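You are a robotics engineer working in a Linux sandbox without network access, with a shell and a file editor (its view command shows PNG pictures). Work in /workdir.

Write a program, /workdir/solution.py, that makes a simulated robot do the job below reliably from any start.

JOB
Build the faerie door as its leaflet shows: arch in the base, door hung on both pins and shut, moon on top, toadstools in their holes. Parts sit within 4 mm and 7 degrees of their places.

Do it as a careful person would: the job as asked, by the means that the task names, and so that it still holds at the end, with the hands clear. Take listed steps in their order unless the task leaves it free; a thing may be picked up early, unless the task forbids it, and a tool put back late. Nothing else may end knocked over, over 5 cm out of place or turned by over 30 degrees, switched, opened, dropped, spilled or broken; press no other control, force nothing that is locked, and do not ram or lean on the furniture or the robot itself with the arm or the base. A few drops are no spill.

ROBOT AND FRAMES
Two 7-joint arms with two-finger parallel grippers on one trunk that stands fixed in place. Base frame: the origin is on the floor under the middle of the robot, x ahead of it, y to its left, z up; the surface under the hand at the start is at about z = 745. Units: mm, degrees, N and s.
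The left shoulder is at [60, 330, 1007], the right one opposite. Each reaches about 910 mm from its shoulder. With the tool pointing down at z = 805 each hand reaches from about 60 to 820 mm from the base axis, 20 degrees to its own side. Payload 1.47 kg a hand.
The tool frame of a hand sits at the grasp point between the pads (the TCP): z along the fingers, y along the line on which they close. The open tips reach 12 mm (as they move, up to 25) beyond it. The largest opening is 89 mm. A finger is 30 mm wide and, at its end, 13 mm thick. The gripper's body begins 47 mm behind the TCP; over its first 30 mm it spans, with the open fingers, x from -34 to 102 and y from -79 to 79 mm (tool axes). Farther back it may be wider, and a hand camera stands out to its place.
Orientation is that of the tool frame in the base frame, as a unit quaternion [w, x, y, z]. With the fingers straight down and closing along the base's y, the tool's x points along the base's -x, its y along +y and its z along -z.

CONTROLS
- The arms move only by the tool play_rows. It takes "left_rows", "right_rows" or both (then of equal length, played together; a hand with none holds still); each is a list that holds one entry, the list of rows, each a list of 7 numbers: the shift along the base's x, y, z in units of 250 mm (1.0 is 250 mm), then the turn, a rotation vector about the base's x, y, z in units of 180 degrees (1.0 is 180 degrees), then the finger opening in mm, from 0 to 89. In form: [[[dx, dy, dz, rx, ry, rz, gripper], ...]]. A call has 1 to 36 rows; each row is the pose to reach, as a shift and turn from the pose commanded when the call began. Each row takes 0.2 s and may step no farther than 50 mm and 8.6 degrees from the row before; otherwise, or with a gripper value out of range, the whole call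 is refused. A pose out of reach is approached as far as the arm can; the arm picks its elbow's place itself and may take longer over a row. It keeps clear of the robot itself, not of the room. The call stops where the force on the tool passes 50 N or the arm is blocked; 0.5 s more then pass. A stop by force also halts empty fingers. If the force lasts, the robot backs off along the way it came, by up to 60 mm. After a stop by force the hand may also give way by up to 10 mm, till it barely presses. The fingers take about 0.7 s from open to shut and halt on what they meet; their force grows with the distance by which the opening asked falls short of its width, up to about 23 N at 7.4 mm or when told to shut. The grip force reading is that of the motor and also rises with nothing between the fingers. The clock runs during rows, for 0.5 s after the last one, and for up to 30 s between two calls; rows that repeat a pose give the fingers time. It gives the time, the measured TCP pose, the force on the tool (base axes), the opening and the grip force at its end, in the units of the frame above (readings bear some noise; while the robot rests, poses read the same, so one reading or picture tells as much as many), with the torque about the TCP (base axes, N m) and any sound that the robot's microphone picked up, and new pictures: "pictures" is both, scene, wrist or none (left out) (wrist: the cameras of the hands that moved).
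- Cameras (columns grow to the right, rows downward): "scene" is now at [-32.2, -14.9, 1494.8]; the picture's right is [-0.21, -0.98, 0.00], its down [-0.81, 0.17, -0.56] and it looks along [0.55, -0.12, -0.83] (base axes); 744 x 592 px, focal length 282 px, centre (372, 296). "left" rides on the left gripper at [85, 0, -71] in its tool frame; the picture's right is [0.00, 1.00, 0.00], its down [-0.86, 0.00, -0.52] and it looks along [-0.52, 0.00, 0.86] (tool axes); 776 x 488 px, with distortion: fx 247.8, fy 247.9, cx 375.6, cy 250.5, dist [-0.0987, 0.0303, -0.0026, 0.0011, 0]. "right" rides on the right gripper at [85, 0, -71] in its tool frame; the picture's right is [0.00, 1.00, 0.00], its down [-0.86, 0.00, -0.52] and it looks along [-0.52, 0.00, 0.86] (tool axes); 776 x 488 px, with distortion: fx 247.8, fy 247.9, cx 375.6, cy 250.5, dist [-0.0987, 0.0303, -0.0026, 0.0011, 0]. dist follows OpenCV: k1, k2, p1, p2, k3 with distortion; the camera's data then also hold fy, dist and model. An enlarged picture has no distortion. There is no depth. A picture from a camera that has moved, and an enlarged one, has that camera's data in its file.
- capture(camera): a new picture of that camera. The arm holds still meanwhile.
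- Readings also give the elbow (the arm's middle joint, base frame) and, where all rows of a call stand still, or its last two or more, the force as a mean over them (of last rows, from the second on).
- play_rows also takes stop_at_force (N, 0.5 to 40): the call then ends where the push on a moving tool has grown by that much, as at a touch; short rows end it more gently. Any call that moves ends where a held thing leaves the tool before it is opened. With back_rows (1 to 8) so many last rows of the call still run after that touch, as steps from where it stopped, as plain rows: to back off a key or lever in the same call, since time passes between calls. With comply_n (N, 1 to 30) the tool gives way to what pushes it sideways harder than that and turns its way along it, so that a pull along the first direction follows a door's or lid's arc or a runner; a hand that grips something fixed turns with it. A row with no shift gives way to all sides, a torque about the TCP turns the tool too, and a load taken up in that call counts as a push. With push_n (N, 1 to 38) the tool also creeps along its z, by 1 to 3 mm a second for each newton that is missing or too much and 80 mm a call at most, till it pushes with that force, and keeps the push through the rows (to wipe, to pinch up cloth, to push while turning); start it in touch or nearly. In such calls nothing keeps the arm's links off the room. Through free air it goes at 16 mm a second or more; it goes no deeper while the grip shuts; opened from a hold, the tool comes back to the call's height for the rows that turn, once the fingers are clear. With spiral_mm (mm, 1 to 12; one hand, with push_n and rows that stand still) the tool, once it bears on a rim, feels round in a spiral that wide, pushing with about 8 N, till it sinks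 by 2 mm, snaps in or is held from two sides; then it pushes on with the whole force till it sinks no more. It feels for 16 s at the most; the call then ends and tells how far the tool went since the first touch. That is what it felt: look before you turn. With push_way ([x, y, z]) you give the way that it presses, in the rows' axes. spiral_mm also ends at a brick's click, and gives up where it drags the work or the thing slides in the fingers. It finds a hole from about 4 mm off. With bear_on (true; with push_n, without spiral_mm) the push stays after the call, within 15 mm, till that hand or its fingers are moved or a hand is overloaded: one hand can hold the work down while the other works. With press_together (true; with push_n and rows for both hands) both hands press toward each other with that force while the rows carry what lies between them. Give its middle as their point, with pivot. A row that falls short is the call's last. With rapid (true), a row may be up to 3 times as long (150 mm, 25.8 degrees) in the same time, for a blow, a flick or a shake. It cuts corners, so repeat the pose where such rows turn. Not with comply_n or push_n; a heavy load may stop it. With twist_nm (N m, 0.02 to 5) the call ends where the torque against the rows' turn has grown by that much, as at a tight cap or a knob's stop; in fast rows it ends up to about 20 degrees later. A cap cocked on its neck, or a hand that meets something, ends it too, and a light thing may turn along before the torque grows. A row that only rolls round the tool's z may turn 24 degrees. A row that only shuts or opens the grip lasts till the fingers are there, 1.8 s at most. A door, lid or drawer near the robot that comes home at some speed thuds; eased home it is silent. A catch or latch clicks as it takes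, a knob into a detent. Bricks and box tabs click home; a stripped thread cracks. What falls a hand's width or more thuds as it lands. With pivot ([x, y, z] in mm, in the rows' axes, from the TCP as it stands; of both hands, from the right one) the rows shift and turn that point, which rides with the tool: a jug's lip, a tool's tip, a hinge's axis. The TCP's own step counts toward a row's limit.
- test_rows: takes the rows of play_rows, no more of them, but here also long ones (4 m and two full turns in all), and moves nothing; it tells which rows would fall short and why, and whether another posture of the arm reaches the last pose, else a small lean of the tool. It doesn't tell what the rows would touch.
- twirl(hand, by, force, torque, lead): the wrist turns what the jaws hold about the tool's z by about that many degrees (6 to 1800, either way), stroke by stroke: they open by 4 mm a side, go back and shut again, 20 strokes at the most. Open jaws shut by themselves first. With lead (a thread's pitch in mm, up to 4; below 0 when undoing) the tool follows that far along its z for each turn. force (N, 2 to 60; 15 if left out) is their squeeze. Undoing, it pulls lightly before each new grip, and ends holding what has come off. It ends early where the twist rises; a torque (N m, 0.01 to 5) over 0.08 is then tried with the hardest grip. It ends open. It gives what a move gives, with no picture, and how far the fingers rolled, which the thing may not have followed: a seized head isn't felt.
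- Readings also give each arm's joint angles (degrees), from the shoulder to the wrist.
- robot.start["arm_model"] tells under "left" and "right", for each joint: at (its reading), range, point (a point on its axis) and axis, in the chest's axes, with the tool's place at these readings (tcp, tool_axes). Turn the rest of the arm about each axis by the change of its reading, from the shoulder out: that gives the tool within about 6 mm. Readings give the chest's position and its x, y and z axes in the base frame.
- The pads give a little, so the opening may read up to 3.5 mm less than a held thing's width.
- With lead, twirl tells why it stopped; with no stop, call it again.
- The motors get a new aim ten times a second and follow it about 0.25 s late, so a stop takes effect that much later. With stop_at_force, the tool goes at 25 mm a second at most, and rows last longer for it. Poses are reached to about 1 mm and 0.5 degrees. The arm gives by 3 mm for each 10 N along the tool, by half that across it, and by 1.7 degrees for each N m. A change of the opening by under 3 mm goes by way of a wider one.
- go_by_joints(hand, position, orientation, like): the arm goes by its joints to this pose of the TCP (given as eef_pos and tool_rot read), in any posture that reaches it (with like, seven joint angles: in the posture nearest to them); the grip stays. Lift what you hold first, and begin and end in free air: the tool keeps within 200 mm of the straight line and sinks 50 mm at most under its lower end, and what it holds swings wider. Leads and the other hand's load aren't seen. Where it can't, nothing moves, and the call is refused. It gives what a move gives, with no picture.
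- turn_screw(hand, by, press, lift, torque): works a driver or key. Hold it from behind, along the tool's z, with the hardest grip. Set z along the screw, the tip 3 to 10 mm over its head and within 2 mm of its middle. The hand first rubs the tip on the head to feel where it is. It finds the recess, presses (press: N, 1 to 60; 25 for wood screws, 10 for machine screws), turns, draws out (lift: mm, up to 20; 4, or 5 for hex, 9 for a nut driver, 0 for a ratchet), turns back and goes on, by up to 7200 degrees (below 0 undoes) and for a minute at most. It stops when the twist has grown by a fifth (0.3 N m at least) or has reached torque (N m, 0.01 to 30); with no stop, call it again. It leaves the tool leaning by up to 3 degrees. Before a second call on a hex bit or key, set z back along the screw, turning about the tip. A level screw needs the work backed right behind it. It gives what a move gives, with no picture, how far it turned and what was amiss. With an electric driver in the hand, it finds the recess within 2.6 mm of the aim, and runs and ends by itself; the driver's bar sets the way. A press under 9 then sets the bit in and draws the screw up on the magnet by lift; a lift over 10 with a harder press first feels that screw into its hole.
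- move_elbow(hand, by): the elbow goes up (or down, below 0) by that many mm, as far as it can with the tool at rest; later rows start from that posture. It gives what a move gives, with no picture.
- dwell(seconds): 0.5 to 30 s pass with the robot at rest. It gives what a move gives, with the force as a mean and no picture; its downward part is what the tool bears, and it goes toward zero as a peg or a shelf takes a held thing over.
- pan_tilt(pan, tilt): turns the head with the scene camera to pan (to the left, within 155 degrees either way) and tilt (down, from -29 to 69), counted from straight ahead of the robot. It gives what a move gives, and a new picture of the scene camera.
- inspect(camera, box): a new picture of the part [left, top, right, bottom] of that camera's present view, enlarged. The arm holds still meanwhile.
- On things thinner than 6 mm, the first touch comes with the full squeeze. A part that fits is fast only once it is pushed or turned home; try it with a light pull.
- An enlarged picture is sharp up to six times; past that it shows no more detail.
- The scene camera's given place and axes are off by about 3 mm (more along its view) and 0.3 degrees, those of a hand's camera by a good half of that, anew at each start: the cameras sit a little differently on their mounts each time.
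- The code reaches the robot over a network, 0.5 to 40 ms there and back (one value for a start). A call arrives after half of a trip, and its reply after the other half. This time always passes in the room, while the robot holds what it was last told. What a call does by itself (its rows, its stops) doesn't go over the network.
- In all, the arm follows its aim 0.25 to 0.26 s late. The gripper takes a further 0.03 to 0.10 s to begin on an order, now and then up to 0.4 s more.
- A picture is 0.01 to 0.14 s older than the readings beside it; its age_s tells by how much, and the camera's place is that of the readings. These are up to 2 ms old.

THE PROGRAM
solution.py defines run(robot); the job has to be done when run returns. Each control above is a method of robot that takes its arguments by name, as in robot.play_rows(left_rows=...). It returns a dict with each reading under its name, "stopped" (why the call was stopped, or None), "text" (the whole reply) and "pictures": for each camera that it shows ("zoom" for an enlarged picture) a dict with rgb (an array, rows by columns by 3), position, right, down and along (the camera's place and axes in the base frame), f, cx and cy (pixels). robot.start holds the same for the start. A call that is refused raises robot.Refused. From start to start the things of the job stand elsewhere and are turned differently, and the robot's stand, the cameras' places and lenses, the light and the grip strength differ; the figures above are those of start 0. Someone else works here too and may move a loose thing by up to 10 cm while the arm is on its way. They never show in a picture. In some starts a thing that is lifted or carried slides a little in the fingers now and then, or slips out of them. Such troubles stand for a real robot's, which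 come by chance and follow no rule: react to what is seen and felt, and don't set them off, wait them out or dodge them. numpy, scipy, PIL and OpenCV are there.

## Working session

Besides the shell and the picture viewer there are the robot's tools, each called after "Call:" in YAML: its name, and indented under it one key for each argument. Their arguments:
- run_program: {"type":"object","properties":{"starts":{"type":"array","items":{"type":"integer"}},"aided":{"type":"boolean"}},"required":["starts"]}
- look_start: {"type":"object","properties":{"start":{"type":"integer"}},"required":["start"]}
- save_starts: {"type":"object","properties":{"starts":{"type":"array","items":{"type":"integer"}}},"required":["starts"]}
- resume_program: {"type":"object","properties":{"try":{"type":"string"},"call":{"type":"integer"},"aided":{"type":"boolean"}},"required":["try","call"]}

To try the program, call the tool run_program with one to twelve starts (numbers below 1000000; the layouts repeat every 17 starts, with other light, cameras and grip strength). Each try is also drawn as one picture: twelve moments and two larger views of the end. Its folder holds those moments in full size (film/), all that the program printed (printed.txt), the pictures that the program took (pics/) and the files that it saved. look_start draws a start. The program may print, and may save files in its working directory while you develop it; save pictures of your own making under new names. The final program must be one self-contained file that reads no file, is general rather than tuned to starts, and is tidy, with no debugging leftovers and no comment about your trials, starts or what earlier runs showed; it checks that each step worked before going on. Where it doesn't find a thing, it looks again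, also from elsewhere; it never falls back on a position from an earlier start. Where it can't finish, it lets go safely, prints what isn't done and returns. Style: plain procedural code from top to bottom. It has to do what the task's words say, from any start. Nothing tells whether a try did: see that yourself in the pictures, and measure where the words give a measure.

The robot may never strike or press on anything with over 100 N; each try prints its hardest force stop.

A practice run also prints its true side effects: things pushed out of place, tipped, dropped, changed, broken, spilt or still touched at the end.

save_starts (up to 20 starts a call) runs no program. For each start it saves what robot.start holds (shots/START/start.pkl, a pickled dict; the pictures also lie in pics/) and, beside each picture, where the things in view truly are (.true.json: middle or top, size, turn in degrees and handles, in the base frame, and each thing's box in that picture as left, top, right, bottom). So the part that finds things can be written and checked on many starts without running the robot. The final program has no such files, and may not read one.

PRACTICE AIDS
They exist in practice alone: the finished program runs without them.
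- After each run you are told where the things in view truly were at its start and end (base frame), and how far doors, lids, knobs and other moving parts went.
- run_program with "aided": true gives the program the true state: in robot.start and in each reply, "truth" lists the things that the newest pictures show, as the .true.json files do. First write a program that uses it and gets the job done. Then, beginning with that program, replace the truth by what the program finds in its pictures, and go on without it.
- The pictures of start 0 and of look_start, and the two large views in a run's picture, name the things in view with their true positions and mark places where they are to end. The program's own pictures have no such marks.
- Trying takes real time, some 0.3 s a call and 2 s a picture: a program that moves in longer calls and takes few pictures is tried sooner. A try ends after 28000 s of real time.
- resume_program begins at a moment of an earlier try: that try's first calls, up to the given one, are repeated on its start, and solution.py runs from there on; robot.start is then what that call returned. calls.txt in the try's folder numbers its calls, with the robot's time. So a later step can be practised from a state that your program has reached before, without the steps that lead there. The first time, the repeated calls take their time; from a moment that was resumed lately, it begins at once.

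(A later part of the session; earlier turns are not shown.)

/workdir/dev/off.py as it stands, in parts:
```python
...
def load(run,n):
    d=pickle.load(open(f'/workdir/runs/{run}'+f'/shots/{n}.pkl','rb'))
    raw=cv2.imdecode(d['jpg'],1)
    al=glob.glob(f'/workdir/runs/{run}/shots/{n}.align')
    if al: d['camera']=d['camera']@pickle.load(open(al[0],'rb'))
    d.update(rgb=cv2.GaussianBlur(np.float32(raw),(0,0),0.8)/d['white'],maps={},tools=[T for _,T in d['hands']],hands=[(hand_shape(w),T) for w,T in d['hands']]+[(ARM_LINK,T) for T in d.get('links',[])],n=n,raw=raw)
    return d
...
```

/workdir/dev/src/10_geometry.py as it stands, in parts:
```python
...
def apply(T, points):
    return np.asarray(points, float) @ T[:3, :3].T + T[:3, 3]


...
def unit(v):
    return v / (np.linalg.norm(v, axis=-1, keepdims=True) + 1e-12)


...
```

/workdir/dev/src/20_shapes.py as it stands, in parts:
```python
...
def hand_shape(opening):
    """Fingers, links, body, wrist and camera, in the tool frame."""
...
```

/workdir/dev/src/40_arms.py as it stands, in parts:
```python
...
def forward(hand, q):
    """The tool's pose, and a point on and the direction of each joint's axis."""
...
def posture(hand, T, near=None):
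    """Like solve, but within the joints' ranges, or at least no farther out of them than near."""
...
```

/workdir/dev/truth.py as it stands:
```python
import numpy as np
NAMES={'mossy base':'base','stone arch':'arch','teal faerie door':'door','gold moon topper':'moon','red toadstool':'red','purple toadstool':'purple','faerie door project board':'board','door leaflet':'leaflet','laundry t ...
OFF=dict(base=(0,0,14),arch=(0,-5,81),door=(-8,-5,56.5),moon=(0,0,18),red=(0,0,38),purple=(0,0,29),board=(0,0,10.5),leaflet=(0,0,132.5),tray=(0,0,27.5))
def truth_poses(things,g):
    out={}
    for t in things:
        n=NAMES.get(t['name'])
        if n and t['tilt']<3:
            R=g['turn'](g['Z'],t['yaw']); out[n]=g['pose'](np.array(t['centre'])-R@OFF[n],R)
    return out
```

```bash
cd /workdir; cat dev/src/90_dev.py; sed -n 1,40p runs/032_start94/log.txt; cat dev/mk.sh
```

```text
# ======== development logging
import time as _time, pickle as _pickle, os as _os, json as _json, traceback as _tb
_LOG = open('log.txt', 'w', buffering=1)
_os.makedirs('shots', exist_ok=True)
_MOST = [620, 3600]
_D = dict(calls=0, depth=0, n=0, t0=_time.time())
np.set_printoptions(suppress=True, precision=1, linewidth=200)
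def _d(x):
    if isinstance(x, np.ndarray) and x.shape == (4, 4):
        return f"<{x[0,3]:.1f},{x[1,3]:.1f},{x[2,3]:.1f} yaw{np.degrees(np.arctan2(x[1,0],x[0,0])):.1f} z({x[0,2]:.3f},{x[1,2]:.3f},{x[2,2]:.2f})>"
    if isinstance(x, dict):
        if 'rgb' in x: return f"#{x.get('n')}"
        if 'kind' in x: return f"grasp{x['kind']}c{x['cost']:.0f}{_d(x['T'])}"
        if 'host' in x: return f"goal({x['host']}{_d(x['seat'])})"
        return '{' + ','.join(f'{k}={_d(v)}' for k, v in list(x.items())[:3]) + '}' if 'planes' not in x else 'shape'
    if isinstance(x, (list, tuple)): return '[' + ','.join(_d(v) for v in x[:6]) + (f'..{len(x)}' if len(x) > 6 else '') + ']'
    if isinstance(x, np.ndarray): return str(x) if x.size < 8 else f'arr{x.shape}'
    if isinstance(x, float): return f'{x:.2f}'
    return str(x)
def _log(*a): print(f"{_D['calls']:3d} {_time.time()-_D['t0']:4.0f}s " + ' ' * _D['depth'], *a, file=_LOG)
def _wrap(name, enter=True, nargs=3):
    f = globals()[name]
    def g(*a, **k):
        if enter: _log(name, *[_d(x) for x in a[:nargs]], k or '')
        _D['depth'] += 1; t = _time.time()
        try: r = f(*a, **k)
        except Setback as e:
            _log('!!', name, e); raise
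        finally: _D['depth'] -= 1
        if not enter: _log(name, *[_d(x) for x in a[:nargs]], '->', _d(r), f'({_time.time()-t:.1f}s)')
        elif r is not None: _log(name, '->', _d(r))
        return r
    globals()[name] = g
for _n in 'take put lower let_go put_down shut_door shove locate survey calibration_views fit_part unfinished recover line_up'.split(): _wrap(_n, nargs=3)
for _n in 'search search_flat plan_move door_angle next_move'.split(): _wrap(_n, False, 1)
_route = route
def route(*a, **k):
    t = _time.time(); r = _route(*a, **k)
    if r is None or _time.time() - t > 1.5: _log('route', _d(a[1]), _d(a[3]), r and len(r), f'{_time.time()-t:.1f}s')
    return r
_OFF = dict(base=(0,0,14),arch=(0,-6.3,81),door=(-8,-5,56.5),moon=(0,0,18),red=(0,0,38),purple=(0,0,29),board=(0,0,10.5),leaflet=(0,0,132.5),tray=(0,0,27.5))
_NAMES = {'mossy base':'base','stone arch':'arch','teal faerie door':'door','gold moon topper':'moon','red toadstool':'red','purple toadstool':'purple','faerie door project board':'board','door leaflet':'leaflet','laundry tray':'tray'}
def _truth(name, T):
    for t in _D.get('truth') or ():
        if _NAMES.get(t['name']) == name and T is not None and 'tilt' in t:
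            return f"ERR{apply(T,_OFF[name])-t['centre']} tilt{angle(T[:3,2],Z):.1f}/{t['tilt']} yaw{(np.degrees(np.arctan2(T[1,0],T[0,0]))-t['yaw']+180)%360-180:.1f}"
    return ''
_measure = measure
def measure(name, T, shots, *a, **k):
    r = _measure(name, T, shots, *a, **k)
    import sys
    who = sys._getframe(1).f_code.co_name
    if who == '<listcomp>': who = sys._getframe(2).f_code.co_name
    if who == 'measure_part': who = sys._getframe(2 + (sys._getframe(1).f_code.co_name == '<listcomp>')).f_code.co_name
    if who not in ('search', 'measure_hold', 'search_flat'):
        _log('measure', name, _d(shots), _d(r[0]), f'sure {r[1]:.2f} moved {np.array(apart(T, r[0]))}', _truth(name, r[0]))
        _pickle.dump((name, r[0], [s['n'] for s in shots], dict(WORLD)), open('fits.pkl', 'ab'))
    _D.setdefault('sures', []).append(round(r[1], 2))
    return r
_hold = measure_hold
def measure_hold(hand, host):
    name, G = HELD[hand]; _D['sures'] = []; _D['al'] = []
    change = _hold(hand, host); r = HELD[hand][1]
    _log('hold', name, f"#{_D['n']-2}", _D['al'], 'shift', r[:3,3]-G[:3,3], 'turn', turn_vector(r[:3,:3]@G[:3,:3].T), _D['sures'], _truth(name, tool(hand) @ r))
    _pickle.dump((name, tool(hand) @ r, [_D['n']-2, _D['n']-1, _D['n']], dict(WORLD)), open('fits.pkl', 'ab'))
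    return change
_align = align
def align(shot, name, reaches, doubt):
    c, m = _align(shot, name, reaches, doubt)
    _D.setdefault('al', []).append(round(m, 2)); _pickle.dump(c, open(f"shots/{shot['n']}.align", 'wb'))
    if doubt > 1: _log('align', name, c[:3,3], turn_vector(c[:3,:3]).round(2).tolist(), round(m, 2))
    return c, m
_photograph = photograph
def photograph(camera, *a, **k):
    s = _photograph(camera, *a, **k); _D['n'] += 1; s['n'] = _D['n']
    _pickle.dump(dict(jpg=cv2.imencode('.png', _D['raw'])[1], white=WHITE[camera], camera=s['camera'], f=s['f'], centre=s['centre'], cam=camera, mount=MOUNT[camera],
                      hands=[(round(STATE[h + '_grip_width']), tool(h)) for h in HANDS], world=dict(WORLD), links=[T for _, T in s['hands'][2:]], held=dict(HELD), truth=_D.get('truth')), open(f"shots/{s['n']}.pkl", 'wb'))
    return s
_command = command
def command(control, **k):
    _D['calls'] += 1
    if _D['calls'] > _MOST[0] or _time.time() - _D['t0'] > _MOST[1]: raise RuntimeError('dev guard')
    r = _command(control, **k)
    if control == 'inspect':
        _D['raw'] = r['pictures']['zoom']['rgb']; _D['truth'] = (r.get('truth') or []) + ([] if _D.get('tc') != STATE.get('clock_moved') else _D.get('truth') or []); _D['tc'] = STATE.get('clock_moved')
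    else: STATE['clock_moved'] = _D['calls']
    if 'heard' in r.get('text', ''): _log('HEARD', r['text'][r['text'].index('heard'):][:60].split('\n')[0])
    return r
_play = play
def play(hand, poses, opening=None, **k):
    r = _play(hand, poses, opening, **k)
    q = joints(hand); e = tool(hand)[:3,3] - poses[-1][:3,3]
    _log('play', hand[0], len(poses), _d(poses[-1]), 'e', e, f'{apart(tool(hand), poses[-1])[1]:.1f}', 'F', np.array(STATE[hand + '_wrist_force']), 'w', STATE[hand + '_grip_width'], 'q', q.round().astype(int), k.get('stop_at_force', ''), (r or '')[-60:].replace('; the commanded pose is now the measured one', ''), 'SPIRAL' if 'spiral_mm' in k else '')
    return r
_run = run
def run(robot):
    try: _run(robot)
    except Exception:
        _tb.print_exc(file=_LOG); print(_tb.format_exc()[-900:])
    for n in PARTS:
        try: _log('END', n, _d(inverse(WORLD[homes(n)[0]['host']]) @ WORLD[n]))
        except KeyError: pass
    print('calls', _D['calls'], 'pics', _D['n'], 'clock', STATE.get('clock'), 'real', round(_time.time() - _D['t0']))
  4    8s  search_flat board -> [<525.8,63.1,745.0 yaw-89.7 z(0.000,0.000,1.00)>,0.59] (0.2s)
  4    8s  search_flat base -> [<641.4,-83.8,754.0 yaw-21.7 z(-0.000,0.000,1.00)>,0.72] (0.2s)
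  4    8s  search_flat leaflet -> [<813.3,262.2,745.0 yaw-96.0 z(0.000,-0.000,1.00)>,0.32] (0.1s)
  4    8s  calibration_views right 
  6   11s   play r 14 <621.9,-107.2,1002.2 yaw-120.0 z(0.000,0.000,-1.00)> e [ 0.3  0.7 -0.1] 0.3 F [0.1 0.3 0.5] w 88.6 q [ 24  27  -3  75   1  78 141]   
  9   17s   play r 41 <594.5,-7.7,987.1 yaw120.0 z(0.129,-0.224,-0.97)> e [ 0.5 -0.3  0.3] 0.2 F [ 0.   0.9 -0.2] w 88.6 q [ 18  36  29  69 -31  84 -72]   
 11   21s   play r 23 <662.5,-68.0,1002.2 yaw30.0 z(0.000,0.000,-1.00)> e [-1.4 -0.  -0.2] 0.5 F [-0.1  0.  -0.4] w 88.6 q [ 15  43  17  50 -11  88  -2]   
 14   28s   play r 54 <453.9,-81.7,995.5 yaw180.0 z(0.500,0.000,-0.87)> e [-0.9 -1.   2. ] 0.2 F [ 0.2  0.2 -0.5] w 88.6 q [  13  -19   24  139  -17   35 -131]   
 15   29s   measure base [#2] <633.0,-77.4,754.7 yaw-21.6 z(-0.000,0.000,1.00)> sure 0.80 moved [0. 0.] 
 15   29s   measure base [#3] <633.0,-77.4,754.7 yaw-21.6 z(-0.000,0.000,1.00)> sure 0.72 moved [0. 0.] 
 15   29s   measure base [#4] <633.0,-77.4,754.7 yaw-21.6 z(-0.000,0.000,1.00)> sure 0.81 moved [0. 0.] 
 15   29s   measure base [#5] <633.0,-77.4,754.7 yaw-21.6 z(-0.000,0.000,1.00)> sure 0.77 moved [0. 0.] 
 15   29s  calibration_views -> [[#2,#3,#4,#5],<633.0,-77.4,754.7 yaw-21.6 z(-0.000,0.000,1.00)>]
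 15   29s  calibration_views left 
 16   31s   play r 3 <444.3,-82.7,1012.7 yaw-179.9 z(0.499,0.002,-0.87)> e [-0.3 -0.6  0.4] 0.0 F [ 0.7  0.7 -0.2] w 88.6 q [  12  -22   24  139  -14   38 -133]   
 19   37s   play l 24 <614.2,-50.9,1003.4 yaw120.0 z(0.000,0.000,-1.00)> e [ 0.1 -0.3 -0.7] 0.4 F [-0.4  0.5 -0.2] w 88.8 q [ 33  49   3  39  -2  92 156]   
 22   45s   play l 51 <554.5,-118.3,988.4 yaw-150.0 z(0.224,0.129,-0.97)> e [-0.3  0.5  1.1] 0.1 F [-0.9  0.  -0.2] w 88.8 q [ 27  44  37  59 -40  84 -90]   
 24   49s   play l 24 <613.4,-50.0,1003.2 yaw-60.0 z(0.129,-0.224,-0.97)> e [-0.5  0.1 -1.7] 0.1 F [-0.1  0.2  0.1] w 88.8 q [  9  33  34  76 -13  62 -20]   
 26   54s   play l 31 <628.6,107.1,996.8 yaw90.0 z(-0.000,-0.500,-0.87)> e [ 1.5 -0.5 -0. ] 0.3 F [ 0.3 -0.2  0.8] w 88.8 q [ 0 22 14 90 26 64 92]   
 27   56s   measure base [#6] <633.1,-77.3,754.4 yaw-21.6 z(-0.000,0.000,1.00)> sure 0.80 moved [0. 0.] 
 27   56s   measure base [#7] <633.1,-77.3,754.4 yaw-21.6 z(-0.000,0.000,1.00)> sure 0.73 moved [0. 0.] 
 27   56s   measure base [#8] <633.1,-77.3,754.4 yaw-21.6 z(-0.000,0.000,1.00)> sure 0.94 moved [0. 0.] 
 27   56s   measure base [#9] <633.1,-77.3,754.4 yaw-21.6 z(-0.000,0.000,1.00)> sure 0.64 moved [0. 0.] 
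 27   56s  calibration_views -> [[#6,#7,#8,#9],<633.1,-77.3,754.4 yaw-21.6 z(-0.000,0.000,1.00)>]
 27   57s  survey 
 28   57s   play l 3 <630.1,115.8,1013.0 yaw89.9 z(-0.000,-0.495,-0.87)> e [-0.4 -0.4  1.7] 0.0 F [ 0.2 -0.4 -0.4] w 88.8 q [ 0 21 14 88 26 67 93]   
 29   60s   play l 22 <508.0,215.7,1010.6 yaw120.0 z(0.000,0.000,-1.00)> e [ 0.2 -0.1 -1. ] 0.3 F [ 0.9 -0.3 -1.1] w 88.8 q [  5  -3   9 113   1  70 134]   
 32   66s   play l 44 <612.9,-8.5,992.7 yaw30.0 z(-0.224,-0.129,-0.97)> e [-0.6  0.  -1.3] 0.2 F [-0.4 -0.7 -0.6] w 88.8 q [ 22  60  21  22  -5 107  63]   
 33   68s   route <612.3,-8.5,991.4 yaw30.1 z(-0.228,-0.131,-0.96)> <439.3,14.7,992.7 yaw-150.0 z(0.224,0.129,-0.97)> None 0.3s
 33   68s   route <612.3,-8.5,991.4 yaw30.1 z(-0.228,-0.131,-0.96)> <493.2,45.8,1010.6 yaw-150.0 z(0.000,0.000,-1.00)> None 0.2s
 33   68s   route <612.3,-8.5,991.4 yaw30.1 z(-0.228,-0.131,-0.96)> <413.8,-0.0,1033.1 yaw-150.0 z(0.224,0.129,-0.97)> None 0.2s
 33   68s   route <612.3,-8.5,991.4 yaw30.1 z(-0.228,-0.131,-0.96)> <475.1,-22.0,992.7 yaw-120.0 z(0.129,0.224,-0.97)> None 0.2s
 33   68s   measure base [#10,#11] <632.7,-77.0,754.4 yaw-21.5 z(-0.000,0.000,1.00)> sure 0.70 moved [0.4 0.1] 
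 33   68s   measure board [#10,#11] <519.0,69.0,745.4 yaw-90.0 z(0.000,-0.000,1.00)> sure 0.49 moved [9.  0.3] 
 34   69s   play l 4 <617.8,-5.4,1014.6 yaw30.1 z(-0.228,-0.131,-0.96)> e [ -6.4  -2.1 -21.2] 0.0 F [-0.7  0.7 -0.1] w 88.8 q [ 22  60  21  22  -5 107  63]   
 37   73s   align base [-0.8  4.4 -4. ] [-0.12, -0.32, -0.05] 0.73
 37   73s   measure leaflet [#12] <804.1,268.6,745.0 yaw-96.1 z(0.000,-0.000,1.00)> sure 0.30 moved [11.2  0. ] 
 37   73s   measure door [#10,#11,#12] <478.2,198.9,752.5 yaw-89.9 z(-0.000,0.006,1.00)> sure 0.63 moved [9.4 0.4] 
 37   74s   search red -> [<444.1,105.9,752.8 yaw146.8 z(0.002,0.002,1.00)>,0.55] (0.9s)
 37   75s   search purple -> [<352.2,-148.0,745.7 yaw71.2 z(-0.001,0.010,1.00)>,0.55] (0.8s)
#!/bin/bash
cd /workdir
if [ "$1" = final ]; then cat dev/src/[1-7]*.py > solution.py; else cat dev/src/[1-9]*.py "$@" > solution.py; fi
python3 -m py_compile solution.py && wc -l solution.py
```

```bash
cd /workdir; python3 - <<'E'
import cv2,numpy as np,glob
a=cv2.imread('runs/033_start115/film/11_961s.png');b=cv2.imread('runs/033_start115/film/10_833s.png')
c=cv2.imread(sorted(glob.glob('runs/036_start115/film/*'))[-1]);d=cv2.imread(sorted(glob.glob('runs/036_start115/film/*'))[0])
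e=cv2.imread('runs/033_start115/pics/452_zoom.png');f=cv2.imread('runs/033_start115/pics/467_zoom.png')
r=lambda i:cv2.resize(i,(640,400))
cv2.imwrite('/tmp/a.png',np.vstack([np.hstack([r(b),r(a)]),np.hstack([r(d),r(c)]),np.hstack([r(e),r(f)])]))
print(sorted(glob.glob('runs/036_start115/film/*')))
E
```

```text
['runs/036_start115/film/00_928s.png', 'runs/036_start115/film/01_928s.png', 'runs/036_start115/film/02_928s.png', 'runs/036_start115/film/03_928s.png', 'runs/036_start115/film/04_928s.png', 'runs/036_start115/film/05_928s.png', 'runs/036_start115/film/06_932s.png', 'runs/036_start115/film/07_932s.png', 'runs/036_start115/film/08_932s.png', 'runs/036_start115/film/09_932s.png', 'runs/036_start115/film/10_932s.png', 'runs/036_start115/film/11_932s.png']
```

View /tmp/a.png

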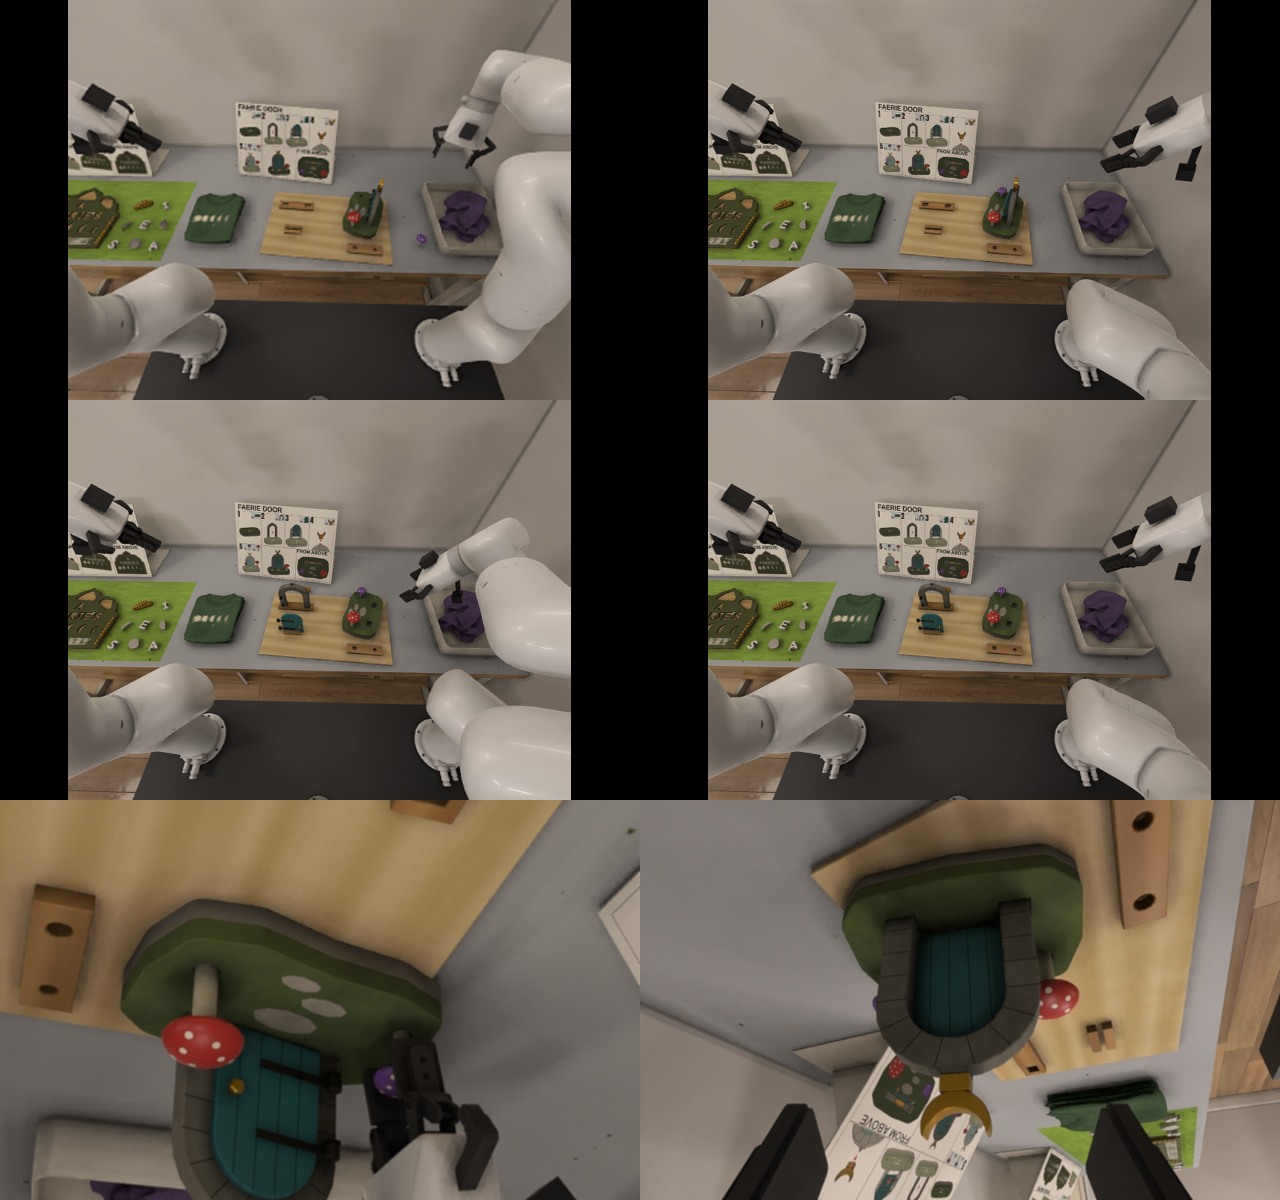

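```bash
cd /workdir; cat > /tmp/sw2.py <<'E'
exec(open('/workdir/dev/off.py').read())
exec(''.join(open(f).read() for f in sorted(glob.glob('/workdir/dev/src/[4-7]*.py'))))
import re
st=pickle.load(open('/workdir/shots/0/start.pkl','rb'));STATE.update(st)
QP={h[0]:posture(h,PARKED[h]) for h in HANDS}
rows=[]
for run in sorted(glob.glob('/workdir/runs/03[012]_*')+glob.glob('/workdir/runs/02[567]_*')):
    try: L=open(run+'/log.txt').read().split('\n')
    except: continue
    C=[l.split() for l in open(run+'/calls.txt')]
    C={int(c[0]):(float(c[1]),c[3]) for c in C if c and c[0].isdigit()}
    for l in L:
        m=re.match(r'\s*(\d+)\s+\d+s\s+play (.) (\d+) <([-\d.]+),([-\d.]+),([-\d.]+).* e \[(.*?)\].* q \[(.*?)\]',l)
        if not m: continue
        n=int(m[1]);z=float(m[6])
        if n+1 in C and C[n+1][1]=='go_by_joints' and 1008<z<1040:
            q=np.array(m[8].split(),float);d=abs(q-QP[m[2]]);e=np.array(m[7].split(),float)
            rows.append((C[n+1][0]-C[n][0],d.max(),d.argmax(),run[-12:],n,m[2],q,z+e[2]))
print(len(rows))
t=np.array([r[0] for r in rows]);d=np.array([r[1] for r in rows])
k=np.polyfit(d,t,1);print(k)
res=t-np.polyval(k,d)
for i in np.argsort(-res)[:25]: print(np.round(res[i],1),rows[i])
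print(np.percentile(res,[5,25,50,75,95,99]))
print(np.percentile([abs(r[6][2]) for r in rows],[50,75,90,99,100]))
print(np.sort([r[7] for r in rows])[:15])
E
python3 /tmp/sw2.py
```

```text
326
[0.02 0.77]
1.0 (3.0999999999999943, np.float64(70.47231244097603), np.int64(1), '032_start104', 28, 'l', array([27., 50.,  7., 42., 25., 88., 91.]), np.float64(1012.4))
0.7 (2.6000000000000227, np.float64(59.436082921168804), np.int64(0), '031_start100', 301, 'l', array([21., 20.,  8., 84., 10., 85., 57.]), np.float64(1014.3))
0.2 (2.5, np.float64(78.47314743873767), np.int64(5), '032_start104', 329, 'l', array([-18.,  19.,  66., 114.,  38.,  26., 104.]), np.float64(1015.1))
0.2 (1.5, np.float64(28.551522887262365), np.int64(3), '/025_start52', 15, 'r', array([-24., -55.,  14., 156.,  42.,  74.,  94.]), np.float64(1013.3))
0.2 (1.8999999999999773, np.float64(49.472312440976026), np.int64(1), '/025_start50', 241, 'l', array([10., 29., 18., 77., 22., 78., 81.]), np.float64(1010.9))
0.2 (1.3999999999999986, np.float64(23.551522887262365), np.int64(3), '/026_start62', 17, 'r', array([-23., -46.,  21., 151.,  47.,  67.,  97.]), np.float64(1011.8))
0.2 (2.799999999999997, np.float64(96.4360829211688), np.int64(0), '/027_start69', 35, 'l', array([ 58., -13., -28., 124.,   8.,  60., 118.]), np.float64(1013.9))
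0.2 (2.3000000000000114, np.float64(71.35824527171684), np.int64(6), '/031_start86', 124, 'l', array([ 32.,  37.,  33.,  61., -19., 102.,   0.]), np.float64(1016.4))
0.1 (3.8000000000000114, np.float64(150.35824527171684), np.int64(6), '/026_start55', 188, 'l', array([ 47.,  52.,  21.,  42., -56.,  97., -79.]), np.float64(1018.3))
0.1 (1.900000000000034, np.float64(51.633644039500155), np.int64(1), '/025_start52', 225, 'r', array([ -3.,  10.,  10., 100.,  26.,  84.,  61.]), np.float64(1011.6999999999999))
0.1 (2.6000000000000227, np.float64(88.11060824590606), np.int64(3), '032_start101', 126, 'l', array([ 28.,  64., -10.,  22.,  35., 111.,  60.]), np.float64(960.0000000000001))
0.1 (1.3999999999999986, np.float64(26.02388619804202), np.int64(5), '/030_start84', 17, 'r', array([-25., -37.,  22., 146.,  46.,  63.,  95.]), np.float64(1012.3))
0.1 (3.400000000000034, np.float64(130.35824527171684), np.int64(6), '/030_start83', 121, 'l', array([ 37., -20.,  24., 126.,  -5.,  79., -59.]), np.float64(1017.9))
0.1 (2.4000000000000057, np.float64(78.4360829211688), np.int64(0), '/026_start60', 103, 'l', array([ 40.,  47.,  -4.,  41.,   3.,  92., 125.]), np.float64(1013.6))
0.1 (1.4000000000000057, np.float64(27.02388619804202), np.int64(5), '032_start101', 18, 'r', array([-22., -35.,  22., 145.,  46.,  62.,  97.]), np.float64(1012.3))
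0.1 (3.299999999999997, np.float64(126.35824527171684), np.int64(6), '/031_start88', 37, 'l', array([ 51.,  22.,  13.,  81., -17.,  86., -55.]), np.float64(1013.8))
0.1 (3.8000000000000114, np.float64(152.35824527171684), np.int64(6), '/030_start84', 91, 'l', array([ 56.,   2.,   8., 107., -16.,  72., -81.]), np.float64(1014.4000000000001))
0.1 (5.299999999999997, np.float64(230.484288753736), np.int64(6), '/030_start77', 17, 'r', array([  13.,  -22.,   25.,  139.,  -15.,   38., -132.]), np.float64(1011.7))
0.1 (2.1999999999999886, np.float64(69.47231244097603), np.int64(1), '/027_start70', 30, 'l', array([27., 49.,  7., 43., 25., 88., 90.]), np.float64(1012.9))
0.1 (4.199999999999996, np.float64(173.484288753736), np.int64(6), '/027_start72', 14, 'r', array([ 20.,   6.,  42., 108., -35.,  73., -75.]), np.float64(1011.8))
0.1 (2.1000000000000227, np.float64(64.4360829211688), np.int64(0), '031_start100', 402, 'l', array([26., 42., 15., 50.,  4., 94., 69.]), np.float64(1013.9))
0.1 (2.5, np.float64(85.4360829211688), np.int64(0), '/031_start88', 161, 'l', array([47., 40.,  6., 52., -4., 88., -2.]), np.float64(1015.5))
0.1 (1.8999999999999773, np.float64(54.515711246264004), np.int64(6), '/030_start84', 245, 'r', array([  4., -36.,  17., 152.,  26.,  36., 153.]), np.float64(1011.9))
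0.1 (1.4000000000000057, np.float64(28.551522887262365), np.int64(3), '/031_start86', 15, 'r', array([-23., -56.,  13., 156.,  42.,  75.,  94.]), np.float64(1012.3))
0.1 (3.299999999999997, np.float64(127.35824527171684), np.int64(6), '/030_start81', 37, 'l', array([ 47.,  21.,  15.,  82., -18.,  86., -56.]), np.float64(1014.8000000000001))
[-0.1  -0.04 -0.01  0.04  0.1   0.18]
[ 14.    24.75  37.    89.75 143.  ]
[ 818.3  960.   972.6  987.5  990.9  993.4  996.   996.2  996.5  998.6  998.6  998.7  999.1 1000.2 1002.2]
```

```bash
cd /workdir; cat >> /tmp/sw2.py <<'E'
print('LOW')
for r in sorted(rows,key=lambda r:r[7])[:14]: print(r[3:],round(r[0],1))
print('DRIFT')
for r in sorted(rows,key=lambda r:-abs(r[6][2]))[:10]:
    h=HANDS[r[5]=='r'];Ts=[forward(h,q)[0] for q in np.linspace(r[6],QP[r[5]],21)];P=np.array([T[:3,3] for T in Ts])
    u=unit(P[-1]-P[0]);off=np.linalg.norm(np.cross(P-P[0],u),axis=1).max()
    print(r[3:],round(r[0],1),'sink',round(P[0,2]-P[:,2].min()),'stray',round(off))
print('SINK')
out=[]
for r in rows:
    h=HANDS[r[5]=='r'];Ts=[forward(h,q)[0] for q in np.linspace(r[6],QP[r[5]],21)];P=np.array([T[:3,3] for T in Ts])
    low=[apply(T,hand_shape(89)['corners'])[:,2].min() for T in Ts]
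    out.append((round(min(low)),round(low[0]),r[3:]))
for o in sorted(out,key=lambda o:o[0])[:15]: print(o)
E
python3 /tmp/sw2.py | sed -n '/LOW/,$p'
```

```text
LOW
('/030_start83', 224, 'r', array([ 84.,  73., -13.,  48., -38., 116., 135.]), np.float64(818.3000000000001)) 2.9
('032_start101', 126, 'l', array([ 28.,  64., -10.,  22.,  35., 111.,  60.]), np.float64(960.0000000000001)) 2.6
('/025_start50', 123, 'l', array([ 27.,  63.,  -8.,  22.,  33., 112.,  61.]), np.float64(972.5999999999999)) 2.5
('/026_start59', 252, 'r', array([  1.,  60.,  22.,  22., -13., 129.,  11.]), np.float64(987.5)) 2.7
('/026_start64', 163, 'l', array([ 34.,  57.,  25.,  27., -17., 113.,  16.]), np.float64(990.9)) 2.3
('/032_start94', 34, 'l', array([ 22.,  60.,  21.,  22.,  -5., 107.,  63.]), np.float64(993.4)) 2.4
('/032_start95', 46, 'l', array([ 30.,  60.,   8.,  18.,  -7., 117.,   2.]), np.float64(996.0)) 2.5
('/027_start73', 222, 'r', array([-138.,  -62.,  128.,   25.,   24.,  124.,  -46.]), np.float64(996.2)) 3.6
('/025_start54', 37, 'l', array([ 38.,  59.,  11.,  21.,  -6., 115.,  14.]), np.float64(996.5)) 2.4
('/026_start59', 47, 'l', array([ 37.,  58.,  11.,  23., -15., 114., -21.]), np.float64(998.6)) 2.6
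('/030_start78', 47, 'l', array([ 29.,  53.,   8.,  30.,  -6., 112.,   3.]), np.float64(998.6)) 2.3
('/026_start61', 45, 'l', array([ 30.,  59.,   9.,  20.,  -8., 116.,   3.]), np.float64(998.7)) 2.5
('/030_start76', 46, 'l', array([ 37.,  58.,  10.,  21., -14., 115., -21.]), np.float64(999.1)) 2.5
('/027_start71', 38, 'l', array([ 42.,  59.,  -7.,  20.,   9., 116.,  11.]), np.float64(1000.1999999999999)) 2.5
DRIFT
('/030_start78', 288, 'r', array([-111.,   17.,  143.,  129.,  -44.,   58.,  -95.]), np.float64(1011.6)) 4.5 sink 115 stray 194
('032_start104', 301, 'r', array([-108.,   18.,  135.,  120.,    0.,   81.,   60.]), np.float64(1027.1000000000001)) 3.4 sink 94 stray 136
('/027_start73', 222, 'r', array([-138.,  -62.,  128.,   25.,   24.,  124.,  -46.]), np.float64(996.2)) 3.6 sink 0 stray 150
('/026_start62', 217, 'l', array([-22.,  18.,  91., 113., -52.,  64., -91.]), np.float64(1011.6)) 3.9 sink 40 stray 144
('032_start101', 1, 'r', array([ 108.,  -38.,  -86.,  101.,  -38.,   83., -152.]), np.float64(1014.9)) 5.6 sink 0 stray 56
('/030_start84', 2, 'l', array([  92.,  -27.,  -66.,  117.,  -26.,   76., -145.]), np.float64(1015.6)) 5.0 sink 0 stray 19
('032_start104', 329, 'l', array([-18.,  19.,  66., 114.,  38.,  26., 104.]), np.float64(1015.1)) 2.5 sink 13 stray 137
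('/030_start83', 2, 'l', array([  87.,  -31.,  -63.,  120.,  -28.,   77., -145.]), np.float64(1015.3)) 4.9 sink 0 stray 20
('/032_start94', 291, 'r', array([-36.,  34.,  58.,  87.,   0.,  65., 105.]), np.float64(1012.2)) 2.2 sink 3 stray 55
('/030_start80', 36, 'l', array([ 26.,  39.,  55.,  70., -45.,  90., -73.]), np.float64(1014.4)) 3.5 sink 0 stray 105
SINK
(785, 785, ('/030_start83', 224, 'r', array([ 84.,  73., -13.,  48., -38., 116., 135.]), np.float64(818.3000000000001)))
(877, 997, ('/030_start78', 288, 'r', array([-111.,   17.,  143.,  129.,  -44.,   58.,  -95.]), np.float64(1011.6)))
(895, 1007, ('032_start104', 301, 'r', array([-108.,   18.,  135.,  120.,    0.,   81.,   60.]), np.float64(1027.1000000000001)))
(942, 942, ('032_start101', 126, 'l', array([ 28.,  64., -10.,  22.,  35., 111.,  60.]), np.float64(960.0000000000001)))
(951, 951, ('/025_start50', 123, 'l', array([ 27.,  63.,  -8.,  22.,  33., 112.,  61.]), np.float64(972.5999999999999)))
(956, 999, ('/026_start62', 217, 'l', array([-22.,  18.,  91., 113., -52.,  64., -91.]), np.float64(1011.6)))
(971, 971, ('/026_start59', 252, 'r', array([  1.,  60.,  22.,  22., -13., 129.,  11.]), np.float64(987.5)))
(974, 974, ('/026_start64', 163, 'l', array([ 34.,  57.,  25.,  27., -17., 113.,  16.]), np.float64(990.9)))
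(975, 975, ('/032_start94', 34, 'l', array([ 22.,  60.,  21.,  22.,  -5., 107.,  63.]), np.float64(993.4)))
(978, 978, ('/025_start54', 37, 'l', array([ 38.,  59.,  11.,  21.,  -6., 115.,  14.]), np.float64(996.5)))
(978, 978, ('/026_start59', 47, 'l', array([ 37.,  58.,  11.,  23., -15., 114., -21.]), np.float64(998.6)))
(979, 979, ('/027_start73', 222, 'r', array([-138.,  -62.,  128.,   25.,   24.,  124.,  -46.]), np.float64(996.2)))
(981, 981, ('/025_start52', 35, 'l', array([ 40.,  58.,  -3.,  22.,   5., 115.,  10.]), np.float64(1002.3)))
(982, 982, ('/026_start61', 45, 'l', array([ 30.,  59.,   9.,  20.,  -8., 116.,   3.]), np.float64(998.7)))
(982, 982, ('/027_start71', 38, 'l', array([ 42.,  59.,  -7.,  20.,   9., 116.,  11.]), np.float64(1000.1999999999999)))
```

```bash
cd /workdir; grep -n -B14 -A8 '^224 ' runs/030_start83/log.txt | cut -c1-260 | head -70; grep -n -B6 -A3 '^126 ' runs/032_start101/log.txt | cut -c1-260
```

```text
251-211  436s       play r 2 <389.6,72.9,804.5 yaw-59.5 z(0.476,-0.844,-0.25)> e [ 0.1 -1.   0.4] 0.3 F [-0.2  0.9  0.8] w 13.6 q [ 78  65 -10  65 -42 107 140] 5  
252-212  437s       play r 1 <389.6,72.9,804.5 yaw-59.5 z(0.476,-0.844,-0.25)> e [ 0.1 -0.1 -0.4] 0.7 F [-0.8  0.  -0.4] w 13.6 q [ 78  67 -10  63 -42 108 139] 5  
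253-213  438s       play r 1 <389.6,72.9,804.5 yaw-59.5 z(0.476,-0.844,-0.25)> e [-0.   0.3  0.1] 0.5 F [ 0.4  0.3 -0.6] w 13.6 q [ 78  65 -10  65 -42 107 140] 5  
254-216  441s       hold red #83 [0.51, 0.58] shift [-0.6 -0.1  0.9] turn [-0.1 -0.1  0. ] [0.45, 0.11, 0.22, 0.41] 
255-217  442s       play r 3 <389.2,73.5,795.3 yaw-59.4 z(0.477,-0.844,-0.25)> e [-0.4  0.9  0.4] 0.2 F [ 0.2  0.5 -0.3] w 13.6 q [ 78  67 -10  63 -42 107 140] 5  
256-218  442s       play r 1 <389.2,73.5,795.3 yaw-59.4 z(0.477,-0.844,-0.25)> e [ 0.6 -0.8 -0. ] 0.2 F [-0.6 -0.2  0.2] w 13.6 q [ 78  67 -10  64 -42 107 140] 5  
257-219  443s       play r 1 <389.2,73.5,795.3 yaw-59.4 z(0.477,-0.844,-0.25)> e [-0.2  0.7  0.2] 0.4 F [ 0.1 -0.3 -1.5] w 13.6 q [ 78  68 -10  63 -42 108 140] 5  
258-219  443s      lower right goal(board<-90.5,-32.6,33.0 yaw120.0 z(0.866,0.500,0.00)>) False 
259-220  444s       play r 5 <389.2,73.5,788.8 yaw-59.4 z(0.477,-0.844,-0.25)> e [-0.4 -0.8  2.4] 0.4 F [-0.4  0.  -1. ] w 13.6 q [ 78  67 -10  64 -42 106 141] 3 ose now lies on the row's line, as far along as the tool got 
260-220  444s      lower -> True
261-220  444s      let_go right 
262-221  446s       play r 6 <388.8,72.7,791.2 yaw-60.0 z(0.479,-0.841,-0.25)> e [-0.1  0.1  1.1] 0.0 F [-0.2 -0.1 -0.3] w 27.5 q [ 78  67 -10  64 -42 106 140]   
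263-222  447s       play r 8 <369.8,106.2,801.2 yaw-60.0 z(0.479,-0.841,-0.25)> e [ 0.1 -0.3 -0.8] 0.0 F [ 0.  -0.6 -0.3] w 27.5 q [ 80  74 -10  50 -41 113 136]   
264-223  448s    play r 15 <210.6,-72.6,1027.9 yaw-60.0 z(0.479,-0.841,-0.25)> e [ 133.5  186.8 -209.3] 0.3 F [ 1.4 -0.5  0.8] w 27.5 q [ 84  73 -13  49 -38 116 135]   
265:224  449s    play r 14 <195.1,-71.1,1026.2 yaw-59.6 z(0.474,-0.843,-0.25)> e [ 147.9  186.6 -207.9] 0.0 F [ 0.7  0.2 -0.3] w 27.5 q [ 84  73 -13  48 -38 116 135]   
266-225  451s   locate red 
267-227  454s    play l 14 <441.6,41.3,912.2 yaw60.0 z(-0.129,-0.224,-0.97)> e [-0.7  0.6  0.6] 0.3 F [-0.4 -0.1 -0.1] w 88.7 q [ 30   5   1 122  18  54  80]   
268-229  457s    play l 27 <451.1,-5.9,912.2 yaw-30.0 z(-0.224,0.129,-0.97)> e [ 0.9  0.1 -0.5] 0.3 F [-1.1 -0.3  0.4] w 88.7 q [31 24 11 93 -2 78 12]   
269-230  458s    measure red [#86,#87] <383.1,72.0,763.3 yaw32.9 z(0.528,-0.817,0.23)> sure 0.63 moved [16.5 14. ] 
270-230  458s    measure red [#86,#87] <452.8,-40.2,775.2 yaw27.1 z(-0.452,0.884,0.12)> sure 0.07 moved [2.7 7.2] 
271-230  458s   locate -> True
272-230  458s    plan_move red -> None (0.5s)
273-230  459s    plan_move red -> None (0.5s)
146-125  267s    measure door [#47,#48] <513.7,-85.2,784.2 yaw9.2 z(-0.021,-0.003,1.00)> sure 0.71 moved [1.6 1.5] 
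147-125  267s   locate -> True
148-125  267s   door_angle -> -0.81 (0.0s)
149-125  267s  fit_part -> True
150-125  267s  fit_part moon 
151-125  267s   locate moon 
152:126  267s    play l 6 <549.0,-41.6,1024.9 yaw29.9 z(-0.432,-0.247,-0.87)> e [ 20.5  -9.3 -64.9] 0.3 F [ 0.3  0.5 -0.5] w 88.7 q [ 28  64 -10  22  35 111  60]   
153-129  273s    play r 27 <347.6,-343.2,865.3 yaw-90.0 z(0.000,0.259,-0.97)> e [0.  0.1 1.3] 0.4 F [ 0.5 -0.4 -0.9] w 88.7 q [  7 -27 -19 160   8  49  74]   
154-131  275s    play r 22 <357.2,-333.2,865.3 yaw-0.0 z(-0.259,0.000,-0.97)> e [ 0.5 -0.9 -0.3] 0.3 F [ 0.3 -0.7  0.6] w 88.7 q [ 24 -14 -24 146  -6  62   5]   
155-132  277s    measure moon [#49,#50] <332.7,-328.5,753.6 yaw-49.6 z(0.935,-0.251,0.25)> sure 0.13 moved [ 1.7 12.2] 
```

```bash
cd /workdir; sed -n 120,345p dev/src/60_planning.py
```

```text
    return min(89, width + 14)


def can_pass(hand, poses, opening, **options):
    """Whether the arm can pass through all the poses with room to spare."""
    q = None
    for T in poses:
        q = posture(hand, T, q)
        if q is None or room(hand, T, q, opening, **options) < 0:
            return False
    return True


def fits_hand(name, grasp):
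    """Whether nothing but the pads would touch the part."""
    points, width = apply(inverse(grasp['T']), SHAPES[name]['points']), grasp['width']
    return all(least_gap(hand_shape(round(opening)), pose((0, 0, -back)), points) > least
               for opening, back, least in ((width + 2, 0, 0.5), (opened(width), 0, 2), (opened(width), 20, 2)))


def can_take(hand, name, T, grasp, ignore=(), extra=0):
    at, clear, options = T @ grasp['T'], T @ clear_of(name, grasp['T']), dict(ignore=(name, *ignore), extra=extra)
    return (can_pass(hand, [at, between(at, clear, 0.4), clear], opened(grasp['width']), **options)
            and can_pass(hand, [at, shifted(at, 25 * Z), freed(name, T) @ grasp['T']], grasp['width'], **options))


def can_put(hand, name, grasp, goal, ignore=(), extra=0):
    seat, options = raised(goal, -goal['depth']), dict(load=(name, inverse(grasp['T'])), extra=extra)
    coming = [raised(goal, height, aside) @ grasp['T'] for height, aside in ((5, 0), (11, 0), (11, 1), (22, 1))]
    return (can_take(hand, name, seat, grasp, ignore, extra)
            and can_pass(hand, [seat @ grasp['T']], grasp['width'], ignore=(name, goal['host'], *ignore), **options)
            and can_pass(hand, coming, grasp['width'], ignore=(name, *ignore), **options))


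def lean_cost(tools):
    lean = np.degrees(np.arccos(np.clip(-tools[..., 2, 2], -1, 1)))
    return np.where(lean < 82, 0.3 * lean + 0.006 * lean ** 2, np.inf)


def stretch(hand, tools):
    """A cost for wrists far from the shoulder, or very near it."""
    wrists = tools[..., :2, 3] - 250 * tools[..., :2, 2]
    distance = np.linalg.norm(wrists - shoulder(hand)[:2], axis=-1)
    return np.where(distance > 790, np.inf, 0.04 * abs(distance - np.clip(distance, 340, 540)))


def lowest_tip(T, width):
    tips = [(x, y * (width / 2 + 6), fingertip(width) - z)
            for x, z in ((-16, 2.5), (-13.5, 0), (13.5, 0), (16, 2.5)) for y in (-1, 1)]
    return apply(T, tips)[:, 2].min()


def same_poses(name):
    """The poses in which a part would look just as it does."""
    T = WORLD[name]
    if 'round' not in SHAPES[name]:
        return [T]
    level = unit(np.cross(Z, T[:3, 2]))
    T = pose(T[:3, 3], np.array([level, np.cross(T[:3, 2], level), T[:3, 2]]).T) if angle(T[:3, 2], Z) > 1 else T
    return [T @ pose(R=turn(Z, spin)) for spin in range(0, 180, 15)]


def candidate_moves(name, goals, tried):
    """The (hand, part's pose, grasp) choices that keep the tips off the ground, and each one's cost for each goal."""
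    floor, seats = corners(name)[:, 2].min(), np.array([raised(goal, -goal['depth']) for goal in goals])
    mouth = seats[0, 2, 3] + goals[0]['depth'] if seats[0, 2, 2] > 0.9 else WORLD['board'][2, 3] + 9
    choices, costs = [], []
    for T in same_poses(name):
        kinds = []
        for grasp in grasps(name):
            at, there, width = T @ grasp['T'], seats @ grasp['T'], grasp['width']
            if (at[2, 2] > -0.3 or there[0, 2, 2] > -0.1 or kinds.count(grasp['kind']) > 1
                    or lowest_tip(at, width) < floor + 0.8 or lowest_tip(there[0], width) < mouth + 1.5):
                continue
            kinds.append(grasp['kind'])
            turning = np.degrees(np.arccos(np.clip((there[:, :3, :3] * at[:3, :3]).sum(axis=(1, 2)) / 2 - 0.5, -1, 1)))
            cost = grasp['cost'] + lean_cost(at) + lean_cost(there) + 0.02 * turning + [goal['cost'] for goal in goals]
            for hand in HANDS:
                choices.append((hand, T, grasp))
                costs.append(cost + stretch(hand, at) + stretch(hand, there) + 2 * parked(hand)
                             + (0, 8, np.inf)[tried.count((name, hand, grasp['kind']))])
    return choices, np.reshape(costs, (-1, len(goals)))


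def can_carry(hand, name, T, grasp, goal):
    """Whether there is a clear path for a part from T to over a goal."""
    start, end = freed(name, T) @ grasp['T'], raised(goal, 22, 1) @ grasp['T']
    q0, q1, lying = posture(hand, start), posture(hand, end), WORLD.pop(name)
    load = name, inverse(grasp['T'])
    path = q0 is not None and q1 is not None and route(hand, start, q0, end, q1, grasp['width'], load)
    WORLD[name] = lying
    return bool(path)


def plan_move(name, goals, tried, most=500, **options):
    """The easiest hand and grasp that take a part from where it is to one of the goals, or None."""
    choices, costs = candidate_moves(name, goals, tried)
    takes, puts, routes = {}, {}, 0
    for row, column in zip(*np.unravel_index(np.argsort(costs, axis=None), costs.shape)):
        (hand, T, grasp), goal = choices[row], goals[column]
        ending = hand, id(grasp), column
        if costs[row, column] > most or len(takes) + len(puts) > 2000 or routes > 12:
            break
        if row not in takes and puts.get(ending, True):
            takes[row] = fits_hand(name, grasp) and can_take(hand, name, T, grasp, **options)
        if takes.get(row) and ending not in puts:
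            puts[ending] = can_put(hand, name, grasp, goal, **options)
        if takes.get(row) and puts[ending]:
            routes += 1
            if can_carry(hand, name, T, grasp, goal):
                WORLD[name] = T
                takes[row] = way_to(hand, T @ clear_of(name, grasp['T']), opened(grasp['width']))
                if takes[row]:
                    return hand, grasp, goal
    return None


def first_plan(name, ways, tried):
    """The plan for the first of the (goals, options) ways that has one, or None."""
    return next(filter(None, (plan_move(name, goals, tried, **options) for goals, options in ways)), None)


def ways_home(name):
    return [(homes(name), options) for options in (dict(extra=6, most=30), dict(extra=2, most=45), {})]


def ways_to_stand(name):
    return [] if standing(name) else [(stands(name), options) for options in (dict(extra=6, most=70), {})]


def ways_to_lie(name):
    return [(goals, options) for options in (dict(extra=3), {}, dict(ignore=('clutter',)))
            for goals in beds(name, WORLD[name])]


def slides(name, foot):
    """The level shifts that take a loose part freely to a more open place, and not towards the table's edge.

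    Gives each with what it gains.
    """
    points, board, found = apply(WORLD[name], SHAPES[name]['points']) + 4 * Z, WORLD['board'][:3, 3], []

    def gap(shift):
        return min(least_gap(SHAPES[n], WORLD[n], points + shift, 1) for n in things_beside(name))

    least = gap(0) - 3
    for bearing in range(0, 360, 15):
        shifts = np.outer(range(0, 81, 10), turn(Z, bearing) @ X)
        worth = openness(name, foot + shifts) - 0.2 * np.linalg.norm(foot + shifts - board, axis=1)
        free = np.cumprod([gap(s) > least and s[0] > min(-1, board[0] - 110 - foot[0]) for s in shifts])
        best = np.argmax(np.where(free, worth, -np.inf)[2:]) + 2
        if free[best] and worth[best] > worth[0]:
            found.append((shifts[best], worth[best] - worth[0]))
    return found


def shoves(name):
    """Ways to slide a loose part with the closed fingers: the hand, the tool's pose behind the part, and the shift."""
    points, others, fingers, options = apply(WORLD[name], SHAPES[name]['points']), surroundings(name), hand_shape(0), []
    foot = np.r_[apply(WORLD[name], SHAPES[name]['middle'])[:2], points[:, 2].min()]
    leans = [0 * X] + [lean * turn(Z, bearing) @ X for lean in (20, 40, 55) for bearing in range(0, 360, 45)]
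    for (shift, gain), lean, spin in product(slides(name, foot), leans, range(0, 360, 90)):
        heading = turn(Z, np.degrees(np.arctan2(shift[1], shift[0])))
        T = pose(foot, turn(lean) @ heading @ turn(Z, spin) @ DOWN) @ pose((0, 0, -fingertip(0)))
        cost, rise = lean_cost(T) + 6 * (spin % 180 == 0) - gain, foot[2] - lowest_tip(T, 0)
        options += [(cost + abs(aside) + 0.4 * height, shifted(T, heading @ (0, aside, rise + height)), shift)
                    for aside, height in product((0, -12, 12), (2.5, 12, 22, 31))]
    for _, behind, shift in sorted(options, key=lambda option: option[0]):
        gap = least_gap(fingers, behind, points, 5)
        if gap > -1.5:
            continue
        while gap < 4.5:
            behind = shifted(behind, -max(5 - gap, 2) * unit(shift))
            gap = least_gap(fingers, behind, points, 5)
        if least_gap(fingers, behind, others, 1) < 1:
            continue
        sweep = line(behind, shifted(behind, shift + 5 * unit(shift)), 12)
        coming, going = ([T @ pose((0, 0, -back)) for back in (0, 30, 60)] for T in (behind, sweep[-1]))
        for hand in sorted(HANDS, key=lambda hand: stretch(hand, behind)):
            if can_pass(hand, coming, 0) and can_pass(hand, sweep + going, 0, ignore=(name,)):
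                yield hand, behind, shift


def standing(name):
    """Whether a part is in its rack; the moon has none, and stands on the board."""
    if name != 'moon':
        return any(sits(name, WORLD[name], goal) for goal in stands(name))
    T = inverse(WORLD['board']) @ WORLD[name]
    return T[2, 2] > 0.99 and abs(T[2, 3] - 9) < 3


def neighbours(name):
    """The parts still to come that lie loose near a part or near its place, nearest first."""
    spots = np.array([apply(WORLD[name], SHAPES[name]['middle']), raised(homes(name)[0], 0)[:3, 3]])
    later = [n for n in PARTS[PARTS.index(name) + 1:] if n in WORLD and not at_home(n)]
    distance = {n: np.linalg.norm((spots - apply(WORLD[n], SHAPES[n]['middle']))[:, :2], axis=1).min() for n in later}
    return sorted((n for n in later if distance[n] < 150), key=distance.get)


def sits(name, T, goal):
    """Whether a part at T is in a goal's seat; beside it, the part would stand higher."""
    seat = raised(goal, -goal['depth'])
    x, y, z = (inverse(seat) @ T)[:3, 3]
    turned = angle(T[:3, 2], seat[:3, 2]) if 'round' in SHAPES[name] else apart(T, seat)[1]
    return np.hypot(x, y) < 5 and -4 < z < 2.8 and turned < 6.5


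def on_pins(T):
    """Whether the door at T would be down on both pins."""
    rings = np.outer((22, 72), Z)
    misses = apply(T, HINGE_ON_DOOR + rings) - apply(WORLD['arch'], HINGE_ON_ARCH + rings)
    return np.linalg.norm(misses, axis=1).max() < 3.8


def door_angle():
    """How far the door stands open."""
    door = inverse(WORLD['arch']) @ WORLD['door']
    return -np.degrees(np.arctan2(door[1, 0], door[0, 0]))


def at_home(name):
    if name not in WORLD or homes(name)[0]['host'] not in WORLD:
        return False
    return on_pins(WORLD[name]) if name == 'door' else any(sits(name, WORLD[name], goal) for goal in homes(name))
```

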